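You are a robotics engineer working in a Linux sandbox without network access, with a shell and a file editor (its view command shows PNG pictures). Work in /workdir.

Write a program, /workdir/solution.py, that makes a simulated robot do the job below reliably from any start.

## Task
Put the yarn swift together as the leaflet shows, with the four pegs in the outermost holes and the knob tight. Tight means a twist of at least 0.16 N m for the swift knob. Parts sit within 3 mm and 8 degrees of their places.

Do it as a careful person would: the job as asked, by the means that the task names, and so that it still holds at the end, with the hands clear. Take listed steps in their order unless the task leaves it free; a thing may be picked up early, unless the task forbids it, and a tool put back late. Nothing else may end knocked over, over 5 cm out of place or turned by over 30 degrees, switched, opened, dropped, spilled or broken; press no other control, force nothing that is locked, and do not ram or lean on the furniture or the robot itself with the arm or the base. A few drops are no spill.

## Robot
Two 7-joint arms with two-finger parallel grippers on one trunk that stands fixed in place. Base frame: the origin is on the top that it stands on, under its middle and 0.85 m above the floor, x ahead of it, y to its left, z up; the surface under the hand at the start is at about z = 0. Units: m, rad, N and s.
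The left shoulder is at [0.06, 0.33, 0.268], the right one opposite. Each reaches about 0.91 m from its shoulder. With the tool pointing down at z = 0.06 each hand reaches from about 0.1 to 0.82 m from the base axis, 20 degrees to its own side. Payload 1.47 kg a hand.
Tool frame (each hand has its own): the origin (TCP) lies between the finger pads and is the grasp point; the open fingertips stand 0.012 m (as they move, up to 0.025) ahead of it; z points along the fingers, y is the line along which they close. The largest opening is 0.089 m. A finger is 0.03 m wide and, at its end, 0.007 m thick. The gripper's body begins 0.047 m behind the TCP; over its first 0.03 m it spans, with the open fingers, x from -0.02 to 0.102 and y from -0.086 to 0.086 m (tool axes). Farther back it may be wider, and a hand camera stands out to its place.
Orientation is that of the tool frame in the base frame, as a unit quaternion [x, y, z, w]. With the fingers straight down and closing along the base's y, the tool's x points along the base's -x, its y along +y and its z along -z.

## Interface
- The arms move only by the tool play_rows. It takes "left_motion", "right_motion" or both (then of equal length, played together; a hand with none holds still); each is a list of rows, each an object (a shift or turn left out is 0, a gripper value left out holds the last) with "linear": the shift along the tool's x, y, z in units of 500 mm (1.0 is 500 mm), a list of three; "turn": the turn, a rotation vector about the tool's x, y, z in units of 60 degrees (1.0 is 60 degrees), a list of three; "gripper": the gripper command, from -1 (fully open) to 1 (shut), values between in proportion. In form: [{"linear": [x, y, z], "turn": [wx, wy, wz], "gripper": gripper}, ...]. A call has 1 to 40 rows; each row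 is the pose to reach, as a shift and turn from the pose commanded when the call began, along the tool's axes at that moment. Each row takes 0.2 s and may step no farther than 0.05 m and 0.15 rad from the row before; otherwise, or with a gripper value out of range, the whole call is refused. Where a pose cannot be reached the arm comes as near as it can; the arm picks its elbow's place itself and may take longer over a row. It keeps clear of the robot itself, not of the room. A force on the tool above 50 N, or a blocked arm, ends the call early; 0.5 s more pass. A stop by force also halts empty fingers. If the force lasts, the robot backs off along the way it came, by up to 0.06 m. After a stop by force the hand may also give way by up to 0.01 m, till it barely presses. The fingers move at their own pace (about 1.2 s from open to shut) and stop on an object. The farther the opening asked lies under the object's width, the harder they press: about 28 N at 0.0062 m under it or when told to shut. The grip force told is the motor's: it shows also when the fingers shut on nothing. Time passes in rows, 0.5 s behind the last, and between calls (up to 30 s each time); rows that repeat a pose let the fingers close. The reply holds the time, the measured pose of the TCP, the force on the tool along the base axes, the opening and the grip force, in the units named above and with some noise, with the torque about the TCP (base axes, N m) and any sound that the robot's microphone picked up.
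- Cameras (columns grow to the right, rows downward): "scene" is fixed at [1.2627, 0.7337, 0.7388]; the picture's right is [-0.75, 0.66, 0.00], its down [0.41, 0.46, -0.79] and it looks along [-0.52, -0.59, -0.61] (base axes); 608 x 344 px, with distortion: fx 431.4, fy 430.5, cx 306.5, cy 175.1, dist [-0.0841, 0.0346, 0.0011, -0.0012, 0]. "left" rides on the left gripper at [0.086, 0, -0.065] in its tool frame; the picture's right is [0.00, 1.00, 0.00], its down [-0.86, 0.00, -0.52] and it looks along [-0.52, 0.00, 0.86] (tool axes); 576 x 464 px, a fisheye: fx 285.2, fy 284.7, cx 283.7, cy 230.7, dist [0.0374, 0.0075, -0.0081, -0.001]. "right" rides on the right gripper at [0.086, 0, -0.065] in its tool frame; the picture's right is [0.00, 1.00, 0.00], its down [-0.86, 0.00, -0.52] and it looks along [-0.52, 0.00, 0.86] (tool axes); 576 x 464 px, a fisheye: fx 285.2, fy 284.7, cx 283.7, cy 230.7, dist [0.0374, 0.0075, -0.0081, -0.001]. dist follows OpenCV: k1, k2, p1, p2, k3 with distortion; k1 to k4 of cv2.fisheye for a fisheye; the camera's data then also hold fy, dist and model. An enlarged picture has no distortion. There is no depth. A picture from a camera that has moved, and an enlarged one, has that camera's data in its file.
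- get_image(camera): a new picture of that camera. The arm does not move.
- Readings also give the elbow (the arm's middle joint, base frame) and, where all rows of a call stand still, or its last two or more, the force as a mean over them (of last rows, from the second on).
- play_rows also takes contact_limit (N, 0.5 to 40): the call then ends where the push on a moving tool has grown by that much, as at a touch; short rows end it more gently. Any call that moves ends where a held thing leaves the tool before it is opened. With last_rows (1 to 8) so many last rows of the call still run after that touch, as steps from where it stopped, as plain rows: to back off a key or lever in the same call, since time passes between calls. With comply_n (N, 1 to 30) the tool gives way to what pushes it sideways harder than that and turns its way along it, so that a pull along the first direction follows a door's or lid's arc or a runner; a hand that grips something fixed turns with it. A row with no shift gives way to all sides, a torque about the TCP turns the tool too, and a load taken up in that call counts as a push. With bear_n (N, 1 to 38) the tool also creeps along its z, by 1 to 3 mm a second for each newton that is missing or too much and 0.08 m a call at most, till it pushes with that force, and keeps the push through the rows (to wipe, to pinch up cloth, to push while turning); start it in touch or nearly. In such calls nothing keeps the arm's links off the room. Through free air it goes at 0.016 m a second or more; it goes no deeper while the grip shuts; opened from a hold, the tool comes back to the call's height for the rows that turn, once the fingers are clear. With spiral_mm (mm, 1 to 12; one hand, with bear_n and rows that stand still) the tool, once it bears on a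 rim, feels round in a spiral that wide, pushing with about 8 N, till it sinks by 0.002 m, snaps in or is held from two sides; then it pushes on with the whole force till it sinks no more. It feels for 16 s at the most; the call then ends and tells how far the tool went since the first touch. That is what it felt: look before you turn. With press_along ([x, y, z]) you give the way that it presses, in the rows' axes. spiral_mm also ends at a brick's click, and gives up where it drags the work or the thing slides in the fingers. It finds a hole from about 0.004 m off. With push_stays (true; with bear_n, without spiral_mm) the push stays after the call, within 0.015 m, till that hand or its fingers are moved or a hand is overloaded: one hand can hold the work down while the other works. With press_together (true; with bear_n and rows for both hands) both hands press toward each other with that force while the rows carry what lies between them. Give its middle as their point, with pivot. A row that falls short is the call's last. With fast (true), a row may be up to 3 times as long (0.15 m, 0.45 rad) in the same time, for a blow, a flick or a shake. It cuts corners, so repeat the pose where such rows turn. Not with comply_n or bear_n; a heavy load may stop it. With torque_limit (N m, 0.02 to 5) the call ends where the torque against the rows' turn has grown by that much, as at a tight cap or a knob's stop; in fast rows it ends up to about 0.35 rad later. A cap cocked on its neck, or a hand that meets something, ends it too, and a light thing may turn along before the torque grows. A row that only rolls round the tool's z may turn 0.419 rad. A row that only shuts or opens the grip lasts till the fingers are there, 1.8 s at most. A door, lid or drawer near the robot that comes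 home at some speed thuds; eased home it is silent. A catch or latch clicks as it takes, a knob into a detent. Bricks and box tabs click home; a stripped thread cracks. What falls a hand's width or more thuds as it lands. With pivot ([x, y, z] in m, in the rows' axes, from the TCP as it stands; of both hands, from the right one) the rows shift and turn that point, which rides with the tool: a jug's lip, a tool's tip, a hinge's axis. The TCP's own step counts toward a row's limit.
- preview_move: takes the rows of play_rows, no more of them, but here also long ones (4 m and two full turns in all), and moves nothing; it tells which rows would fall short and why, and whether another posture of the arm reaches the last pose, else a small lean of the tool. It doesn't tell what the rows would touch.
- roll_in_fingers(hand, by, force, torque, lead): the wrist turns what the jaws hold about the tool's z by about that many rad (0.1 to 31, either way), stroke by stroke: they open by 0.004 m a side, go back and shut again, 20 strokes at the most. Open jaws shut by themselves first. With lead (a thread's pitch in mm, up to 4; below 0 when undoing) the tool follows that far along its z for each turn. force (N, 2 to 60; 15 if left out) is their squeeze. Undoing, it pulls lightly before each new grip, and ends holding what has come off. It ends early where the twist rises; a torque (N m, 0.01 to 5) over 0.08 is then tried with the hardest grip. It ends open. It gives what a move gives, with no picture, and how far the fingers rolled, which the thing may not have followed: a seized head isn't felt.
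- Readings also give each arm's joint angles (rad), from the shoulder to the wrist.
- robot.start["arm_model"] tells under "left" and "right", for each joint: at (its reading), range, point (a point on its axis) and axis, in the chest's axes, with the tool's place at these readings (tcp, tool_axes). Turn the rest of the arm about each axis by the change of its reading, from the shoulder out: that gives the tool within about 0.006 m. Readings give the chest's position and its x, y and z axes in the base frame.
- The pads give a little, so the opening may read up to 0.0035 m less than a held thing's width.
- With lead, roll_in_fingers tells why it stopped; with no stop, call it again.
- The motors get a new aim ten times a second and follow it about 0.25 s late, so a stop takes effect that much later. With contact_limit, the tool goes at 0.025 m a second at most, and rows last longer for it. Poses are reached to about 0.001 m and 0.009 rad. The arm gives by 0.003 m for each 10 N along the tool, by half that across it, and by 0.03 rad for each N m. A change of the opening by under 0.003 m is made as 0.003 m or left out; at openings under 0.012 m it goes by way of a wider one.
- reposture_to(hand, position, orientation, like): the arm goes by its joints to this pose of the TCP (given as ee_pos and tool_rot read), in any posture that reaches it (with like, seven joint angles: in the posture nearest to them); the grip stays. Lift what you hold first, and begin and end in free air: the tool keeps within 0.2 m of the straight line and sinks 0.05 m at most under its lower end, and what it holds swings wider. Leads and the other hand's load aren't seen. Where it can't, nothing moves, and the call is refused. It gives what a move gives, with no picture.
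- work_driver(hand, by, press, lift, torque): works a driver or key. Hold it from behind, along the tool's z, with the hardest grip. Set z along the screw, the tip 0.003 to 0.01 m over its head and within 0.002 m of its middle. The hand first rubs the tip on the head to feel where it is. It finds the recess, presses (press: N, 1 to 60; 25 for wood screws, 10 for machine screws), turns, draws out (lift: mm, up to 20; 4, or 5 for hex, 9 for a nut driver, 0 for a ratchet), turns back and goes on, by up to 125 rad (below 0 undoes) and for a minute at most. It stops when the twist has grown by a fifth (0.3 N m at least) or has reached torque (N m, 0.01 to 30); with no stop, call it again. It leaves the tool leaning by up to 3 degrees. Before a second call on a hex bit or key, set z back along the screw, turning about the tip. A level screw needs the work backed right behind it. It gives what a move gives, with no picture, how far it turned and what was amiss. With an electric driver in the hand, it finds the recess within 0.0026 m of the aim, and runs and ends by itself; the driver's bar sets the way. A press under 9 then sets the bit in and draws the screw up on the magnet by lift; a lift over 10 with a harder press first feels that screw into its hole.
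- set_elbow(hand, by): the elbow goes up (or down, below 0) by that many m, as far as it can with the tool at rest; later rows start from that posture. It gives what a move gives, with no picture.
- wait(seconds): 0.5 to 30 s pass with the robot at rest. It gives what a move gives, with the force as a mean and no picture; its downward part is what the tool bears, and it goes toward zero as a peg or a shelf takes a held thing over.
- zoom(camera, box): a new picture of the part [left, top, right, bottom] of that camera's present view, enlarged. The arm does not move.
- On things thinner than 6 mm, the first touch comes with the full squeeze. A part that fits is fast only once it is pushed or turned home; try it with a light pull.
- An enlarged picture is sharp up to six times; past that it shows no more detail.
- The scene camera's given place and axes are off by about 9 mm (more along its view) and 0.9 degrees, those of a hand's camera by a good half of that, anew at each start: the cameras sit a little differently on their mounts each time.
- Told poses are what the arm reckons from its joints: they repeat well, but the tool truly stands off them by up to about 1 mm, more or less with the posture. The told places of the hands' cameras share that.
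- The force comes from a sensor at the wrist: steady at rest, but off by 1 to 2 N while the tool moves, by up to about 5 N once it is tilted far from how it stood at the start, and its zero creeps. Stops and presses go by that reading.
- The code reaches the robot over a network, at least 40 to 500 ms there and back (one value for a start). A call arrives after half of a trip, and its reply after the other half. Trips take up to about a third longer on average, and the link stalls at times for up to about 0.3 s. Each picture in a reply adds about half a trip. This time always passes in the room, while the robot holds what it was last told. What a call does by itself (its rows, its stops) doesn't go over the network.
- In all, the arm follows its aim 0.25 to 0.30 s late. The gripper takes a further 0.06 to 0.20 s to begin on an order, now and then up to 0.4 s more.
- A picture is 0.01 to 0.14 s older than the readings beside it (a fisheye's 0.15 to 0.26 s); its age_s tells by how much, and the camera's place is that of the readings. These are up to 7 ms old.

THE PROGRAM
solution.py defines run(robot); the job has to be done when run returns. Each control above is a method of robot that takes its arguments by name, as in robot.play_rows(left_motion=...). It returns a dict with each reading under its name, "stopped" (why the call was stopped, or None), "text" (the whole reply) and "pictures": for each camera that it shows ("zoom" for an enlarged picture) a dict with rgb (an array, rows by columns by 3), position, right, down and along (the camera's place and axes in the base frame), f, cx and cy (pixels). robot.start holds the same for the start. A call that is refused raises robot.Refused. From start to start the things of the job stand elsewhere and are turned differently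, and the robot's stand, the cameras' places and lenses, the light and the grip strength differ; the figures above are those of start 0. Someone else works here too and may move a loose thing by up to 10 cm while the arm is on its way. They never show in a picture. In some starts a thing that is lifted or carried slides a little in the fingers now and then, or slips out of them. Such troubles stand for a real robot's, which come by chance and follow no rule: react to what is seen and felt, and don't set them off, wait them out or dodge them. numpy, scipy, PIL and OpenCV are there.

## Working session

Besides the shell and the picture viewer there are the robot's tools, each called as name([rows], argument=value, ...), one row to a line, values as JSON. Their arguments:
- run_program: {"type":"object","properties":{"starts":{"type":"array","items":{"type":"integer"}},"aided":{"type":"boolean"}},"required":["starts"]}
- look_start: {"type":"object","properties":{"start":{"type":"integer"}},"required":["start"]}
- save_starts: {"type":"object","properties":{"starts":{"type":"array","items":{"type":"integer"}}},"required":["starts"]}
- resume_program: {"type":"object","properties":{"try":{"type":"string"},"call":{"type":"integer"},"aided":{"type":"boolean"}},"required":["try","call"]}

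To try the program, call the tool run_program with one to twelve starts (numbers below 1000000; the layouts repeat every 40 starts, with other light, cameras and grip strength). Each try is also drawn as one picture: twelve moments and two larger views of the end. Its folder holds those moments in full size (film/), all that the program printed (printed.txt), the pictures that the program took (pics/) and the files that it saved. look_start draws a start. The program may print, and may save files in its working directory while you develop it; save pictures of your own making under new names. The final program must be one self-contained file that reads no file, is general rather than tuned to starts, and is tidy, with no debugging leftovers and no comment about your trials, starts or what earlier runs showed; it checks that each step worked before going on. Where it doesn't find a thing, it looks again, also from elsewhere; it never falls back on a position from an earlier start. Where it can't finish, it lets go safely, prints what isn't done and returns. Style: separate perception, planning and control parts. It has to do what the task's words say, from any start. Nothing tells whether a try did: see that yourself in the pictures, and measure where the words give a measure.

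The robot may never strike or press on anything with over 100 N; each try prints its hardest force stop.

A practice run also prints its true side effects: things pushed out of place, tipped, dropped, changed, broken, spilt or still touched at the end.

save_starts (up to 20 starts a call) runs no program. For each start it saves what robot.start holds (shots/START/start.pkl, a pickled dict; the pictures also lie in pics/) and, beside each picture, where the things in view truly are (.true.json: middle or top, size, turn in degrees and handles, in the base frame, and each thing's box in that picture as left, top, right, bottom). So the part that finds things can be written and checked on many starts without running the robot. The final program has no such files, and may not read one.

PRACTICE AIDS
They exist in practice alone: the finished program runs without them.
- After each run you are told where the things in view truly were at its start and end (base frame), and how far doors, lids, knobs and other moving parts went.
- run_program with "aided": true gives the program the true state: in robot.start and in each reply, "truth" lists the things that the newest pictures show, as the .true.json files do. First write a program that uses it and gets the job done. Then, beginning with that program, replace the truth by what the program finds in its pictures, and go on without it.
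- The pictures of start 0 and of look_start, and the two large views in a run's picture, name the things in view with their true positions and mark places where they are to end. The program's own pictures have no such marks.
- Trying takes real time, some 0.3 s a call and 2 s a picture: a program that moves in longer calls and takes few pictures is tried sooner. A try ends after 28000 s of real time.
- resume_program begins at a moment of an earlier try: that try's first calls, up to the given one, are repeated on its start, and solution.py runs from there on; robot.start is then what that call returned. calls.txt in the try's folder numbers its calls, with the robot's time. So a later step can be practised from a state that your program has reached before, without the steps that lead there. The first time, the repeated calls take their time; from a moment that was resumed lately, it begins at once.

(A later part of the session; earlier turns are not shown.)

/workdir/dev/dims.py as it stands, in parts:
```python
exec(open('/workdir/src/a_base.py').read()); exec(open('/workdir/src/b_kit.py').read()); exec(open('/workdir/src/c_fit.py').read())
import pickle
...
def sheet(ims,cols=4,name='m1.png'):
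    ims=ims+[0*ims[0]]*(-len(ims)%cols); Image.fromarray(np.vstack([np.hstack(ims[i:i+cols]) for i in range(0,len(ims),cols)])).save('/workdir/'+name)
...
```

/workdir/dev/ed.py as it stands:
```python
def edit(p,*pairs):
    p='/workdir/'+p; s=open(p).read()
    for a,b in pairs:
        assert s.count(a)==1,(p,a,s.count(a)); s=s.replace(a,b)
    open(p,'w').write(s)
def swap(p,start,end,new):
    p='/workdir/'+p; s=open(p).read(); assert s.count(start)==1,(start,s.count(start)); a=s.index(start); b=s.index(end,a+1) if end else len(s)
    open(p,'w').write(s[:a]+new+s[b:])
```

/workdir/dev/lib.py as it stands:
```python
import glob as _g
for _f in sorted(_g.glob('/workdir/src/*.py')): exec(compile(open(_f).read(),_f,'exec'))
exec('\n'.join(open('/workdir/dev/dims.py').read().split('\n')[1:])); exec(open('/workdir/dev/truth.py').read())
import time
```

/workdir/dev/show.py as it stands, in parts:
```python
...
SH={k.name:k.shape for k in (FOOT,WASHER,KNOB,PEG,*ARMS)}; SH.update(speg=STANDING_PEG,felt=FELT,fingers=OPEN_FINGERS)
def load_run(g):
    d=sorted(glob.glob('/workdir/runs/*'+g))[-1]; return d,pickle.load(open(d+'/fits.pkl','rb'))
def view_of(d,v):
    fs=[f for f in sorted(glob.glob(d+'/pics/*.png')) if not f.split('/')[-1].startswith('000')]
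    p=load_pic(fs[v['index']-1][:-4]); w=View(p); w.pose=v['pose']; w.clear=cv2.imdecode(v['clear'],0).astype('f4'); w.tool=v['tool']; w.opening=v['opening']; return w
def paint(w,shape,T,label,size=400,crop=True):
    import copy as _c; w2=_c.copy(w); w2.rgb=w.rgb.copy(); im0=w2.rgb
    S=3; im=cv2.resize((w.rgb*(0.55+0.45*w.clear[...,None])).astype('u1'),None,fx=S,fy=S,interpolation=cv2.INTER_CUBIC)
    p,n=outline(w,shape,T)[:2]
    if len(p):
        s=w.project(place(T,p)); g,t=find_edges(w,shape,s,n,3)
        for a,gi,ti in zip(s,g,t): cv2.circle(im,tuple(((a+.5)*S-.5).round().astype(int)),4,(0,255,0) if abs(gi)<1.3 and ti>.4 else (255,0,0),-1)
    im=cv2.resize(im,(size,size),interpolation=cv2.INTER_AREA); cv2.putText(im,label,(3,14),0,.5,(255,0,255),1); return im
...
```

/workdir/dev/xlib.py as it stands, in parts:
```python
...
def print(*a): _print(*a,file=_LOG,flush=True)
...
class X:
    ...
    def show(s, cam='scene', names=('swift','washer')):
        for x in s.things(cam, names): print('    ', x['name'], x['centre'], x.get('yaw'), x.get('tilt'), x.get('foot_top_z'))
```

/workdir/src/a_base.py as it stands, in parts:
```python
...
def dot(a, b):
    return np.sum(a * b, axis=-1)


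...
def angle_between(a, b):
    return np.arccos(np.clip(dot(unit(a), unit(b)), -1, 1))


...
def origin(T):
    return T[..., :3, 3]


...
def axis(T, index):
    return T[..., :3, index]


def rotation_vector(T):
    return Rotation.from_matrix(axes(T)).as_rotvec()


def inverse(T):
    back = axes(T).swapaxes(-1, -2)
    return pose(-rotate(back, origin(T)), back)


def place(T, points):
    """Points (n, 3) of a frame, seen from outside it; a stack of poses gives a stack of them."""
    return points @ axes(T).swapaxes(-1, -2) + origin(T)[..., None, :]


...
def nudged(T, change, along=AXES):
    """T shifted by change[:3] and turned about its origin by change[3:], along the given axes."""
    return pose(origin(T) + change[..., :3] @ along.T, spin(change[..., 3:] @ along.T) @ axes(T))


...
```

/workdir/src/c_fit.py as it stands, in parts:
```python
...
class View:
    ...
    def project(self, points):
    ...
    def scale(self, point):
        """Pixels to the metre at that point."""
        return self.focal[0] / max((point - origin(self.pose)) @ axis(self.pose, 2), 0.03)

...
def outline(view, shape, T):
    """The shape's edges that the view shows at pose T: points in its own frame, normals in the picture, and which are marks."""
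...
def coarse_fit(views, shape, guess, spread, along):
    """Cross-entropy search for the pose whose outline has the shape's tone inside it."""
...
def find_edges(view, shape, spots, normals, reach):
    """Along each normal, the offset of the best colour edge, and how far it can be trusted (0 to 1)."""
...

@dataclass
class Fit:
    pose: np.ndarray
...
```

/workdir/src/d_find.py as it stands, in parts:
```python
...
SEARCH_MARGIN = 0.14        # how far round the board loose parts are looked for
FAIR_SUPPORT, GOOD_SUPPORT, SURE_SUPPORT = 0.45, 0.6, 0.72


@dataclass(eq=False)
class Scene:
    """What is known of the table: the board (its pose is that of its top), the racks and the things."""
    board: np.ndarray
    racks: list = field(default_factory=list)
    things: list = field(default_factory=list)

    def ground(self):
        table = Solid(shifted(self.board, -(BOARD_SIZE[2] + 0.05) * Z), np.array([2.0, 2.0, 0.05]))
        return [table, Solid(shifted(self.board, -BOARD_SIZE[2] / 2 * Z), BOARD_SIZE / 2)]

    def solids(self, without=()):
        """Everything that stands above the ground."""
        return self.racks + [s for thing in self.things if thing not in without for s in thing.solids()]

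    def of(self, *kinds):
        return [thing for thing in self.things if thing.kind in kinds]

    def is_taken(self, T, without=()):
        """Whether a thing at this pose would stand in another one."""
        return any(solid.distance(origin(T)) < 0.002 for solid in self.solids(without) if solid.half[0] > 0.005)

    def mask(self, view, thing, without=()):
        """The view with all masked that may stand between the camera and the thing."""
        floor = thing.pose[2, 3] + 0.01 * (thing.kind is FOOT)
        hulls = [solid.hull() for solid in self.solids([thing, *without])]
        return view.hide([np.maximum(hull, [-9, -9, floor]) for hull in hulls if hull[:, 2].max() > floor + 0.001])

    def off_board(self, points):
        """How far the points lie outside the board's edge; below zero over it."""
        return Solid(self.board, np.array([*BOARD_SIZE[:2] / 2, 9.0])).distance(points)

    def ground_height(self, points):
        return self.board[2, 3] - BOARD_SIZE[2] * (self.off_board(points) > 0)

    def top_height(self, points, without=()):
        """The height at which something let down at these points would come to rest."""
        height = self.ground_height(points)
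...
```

```bash
cd /workdir && cat > /tmp/e1.py <<'EOF'
exec(open('/workdir/dev/ed.py').read())
swap('src/c_fit.py','@dataclass\nclass Fit:',None,'''FAIR_SUPPORT, GOOD_SUPPORT, SURE_SUPPORT = 0.45, 0.6, 0.72


@dataclass
class Fit:
    pose: np.ndarray
    support: float          # the share of the visible outline that lies on edges, in the worst view
    hidden: bool            # too little of the outline is in view to tell

    @property
    def good(self):
        return self.support > GOOD_SUPPORT and not self.hidden


def best_fit(fits):
    return max(fits, key=lambda found: found.support)


def fine_fit(views, shape, guess, spread, along, start):
    """Robust least squares from a start that is right to a few pixels, with the guess as the prior."""
    T, probes = start, np.diag(spread) * 1e-3
    for reach in (8, 6, 4, 4, 3, 3, 3):
        offset = np.concatenate([origin(T) - origin(guess), rotation_vector(T @ inverse(guess))])
        offset = (offset.reshape(2, 3) @ along).ravel() / np.where(spread > 0, spread, np.inf)
        rows, targets, shares = [np.eye(6)], [-offset], []
        for view in views:
            points, normals, marked = outline(view, shape, T)
            if len(points) < 12:
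                continue
            spots = view.project(place(T, points))
            gaps, trust = find_edges(view, shape, spots, normals, reach)
            slopes = dot(view.project(place(nudged(T, probes, along), points)) - spots, normals).T * 1e3
            root = np.sqrt(trust / (1 + (gaps / (0.2 * reach)) ** 2) ** 1.5)
            rows.append(slopes * root[:, None])
            targets.append(gaps * root)
            on_edge = (np.abs(gaps) < 0.8 + 0.0002 * view.scale(origin(T))) * np.minimum(trust / 0.6, 1)
            shares.append(np.mean([on_edge[group].mean() for group in (marked, ~marked) if group.sum() > 5]))
        A, b = np.concatenate(rows), np.concatenate(targets)
        T = nudged(T, np.linalg.solve(A.T @ A, A.T @ b) * spread, along)
    return Fit(T, min(shares, default=0.0), len(b) < 6 + 25)


def fit(views, shape, guess, spread, along=AXES, search=True):
    """The shape's pose near the guess; spread is the guess's doubt in shift and turn, 0 where it is fixed."""
    spread = np.array(spread, float)
    starts = [guess, coarse_fit(views, shape, guess, spread, along)] if search else [guess]
    return best_fit(fine_fit(views, shape, guess, spread, along, start) for start in starts)
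''')
edit('src/d_find.py',('FAIR_SUPPORT, GOOD_SUPPORT, SURE_SUPPORT = 0.45, 0.6, 0.72\n',''))
EOF
python3 /tmp/e1.py
cat > dev/refit.py <<'EOF'
# usage: refit.py run-glob name [maxsupport] : refits logged fits with the present code
exec(open('/workdir/dev/show.py').read().split("if __name__")[0])
d,F=load_run(sys.argv[1]); mx=float(sys.argv[3]) if len(sys.argv)>3 else 2; ims=[]
for i,f in enumerate(F):
    if sys.argv[2] in f['name'] and f['support']<mx and i>=int(sys.argv[4]) :
        vs=[view_of(d,v) for v in f['views']]; t0=time.time(); r=fit(vs,SH[f['name']],f['guess'],f['spread'],f['along'])
        print(i,f['name'][-10:],'%.2f -> %.2f'%(f['support'],r.support),'H' if r.hidden else '','d',(origin(r.pose)-origin(f['guess']))*1000,'vs old',(origin(r.pose)-origin(f['pose']))*1000,'tilt %.1f'%np.degrees(angle_between(axis(r.pose,2),Z)),'%.2fs'%(time.time()-t0))
        ims.append(paint(vs[0],SH[f['name']],r.pose,'f%d %.2f'%(i,r.support),350))
sheet(ims[:12],4)
EOF
python3 dev/refit.py 017_start3 washer 2 81; python3 dev/refit.py 017_start3 notch 0.9 81
```

```text
81 washer 1.00 -> 1.00  d [-0.22 -0.21  0.22] vs old [ 0. -0.  0.] tilt 0.0 0.08s
82 washer 0.98 -> 0.98  d [ 0.05 -0.06  0.54] vs old [ 0.01 -0.    0.  ] tilt 0.5 0.08s
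83 washer 0.91 -> 0.91  d [-0.25 -0.68 -0.05] vs old [ 0.08 -0.03  0.06] tilt 0.4 0.09s
84 washer 0.52 -> 0.80  d [ 0.28 -0.09  0.42] vs old [2.31 0.8  2.66] tilt 0.5 0.09s
86 washer 0.53 -> 0.80  d [-0.18 -0.22  0.31] vs old [2.35 0.83 2.75] tilt 0.4 0.09s
88 washer 1.00 -> 1.00  d [-0.46 -0.45 -0.24] vs old [0. 0. 0.] tilt 0.6 0.09s
103 washer 1.00 -> 1.00  d [0.1  1.47 1.19] vs old [0. 0. 0.] tilt 29.4 0.09s
104 washer 0.90 -> 0.90  d [ 0.34 -0.03  0.65] vs old [0. 0. 0.] tilt 29.4 0.09s
105 washer 0.31 -> 0.82  d [-0.23  0.45 -1.2 ] vs old [2.89 3.75 5.19] tilt 28.9 0.08s
106 washer 0.77 -> 0.79  d [-0.95 -0.42  0.05] vs old [ 1.08 -1.63  0.83] tilt 0.3 0.08s
108 washer 1.00 -> 1.00  d [-0.08 -0.12  0.24] vs old [-0.    0.01 -0.  ] tilt 0.2 0.08s
92 e notch up 0.44 -> 0.64  d [0.23 0.25 0.24] vs old [ 1.66 -4.11 -0.25] tilt 0.4 0.06s
124 notch down 0.79 -> 0.79  d [-0.49 -0.18 -0.49] vs old [ 0. -0.  0.] tilt 0.0 0.09s
125 notch down 0.79 -> 0.79  d [-0.49 -0.17 -0.49] vs old [0. 0. 0.] tilt 0.1 0.08s
126 notch down 0.75 -> 0.75  d [-0.15  0.46  0.37] vs old [0. 0. 0.] tilt 0.1 0.07s
142 e notch up 0.86 -> 0.86  d [-0.07 -0.23  0.32] vs old [0. 0. 0.] tilt 0.2 0.08s
```

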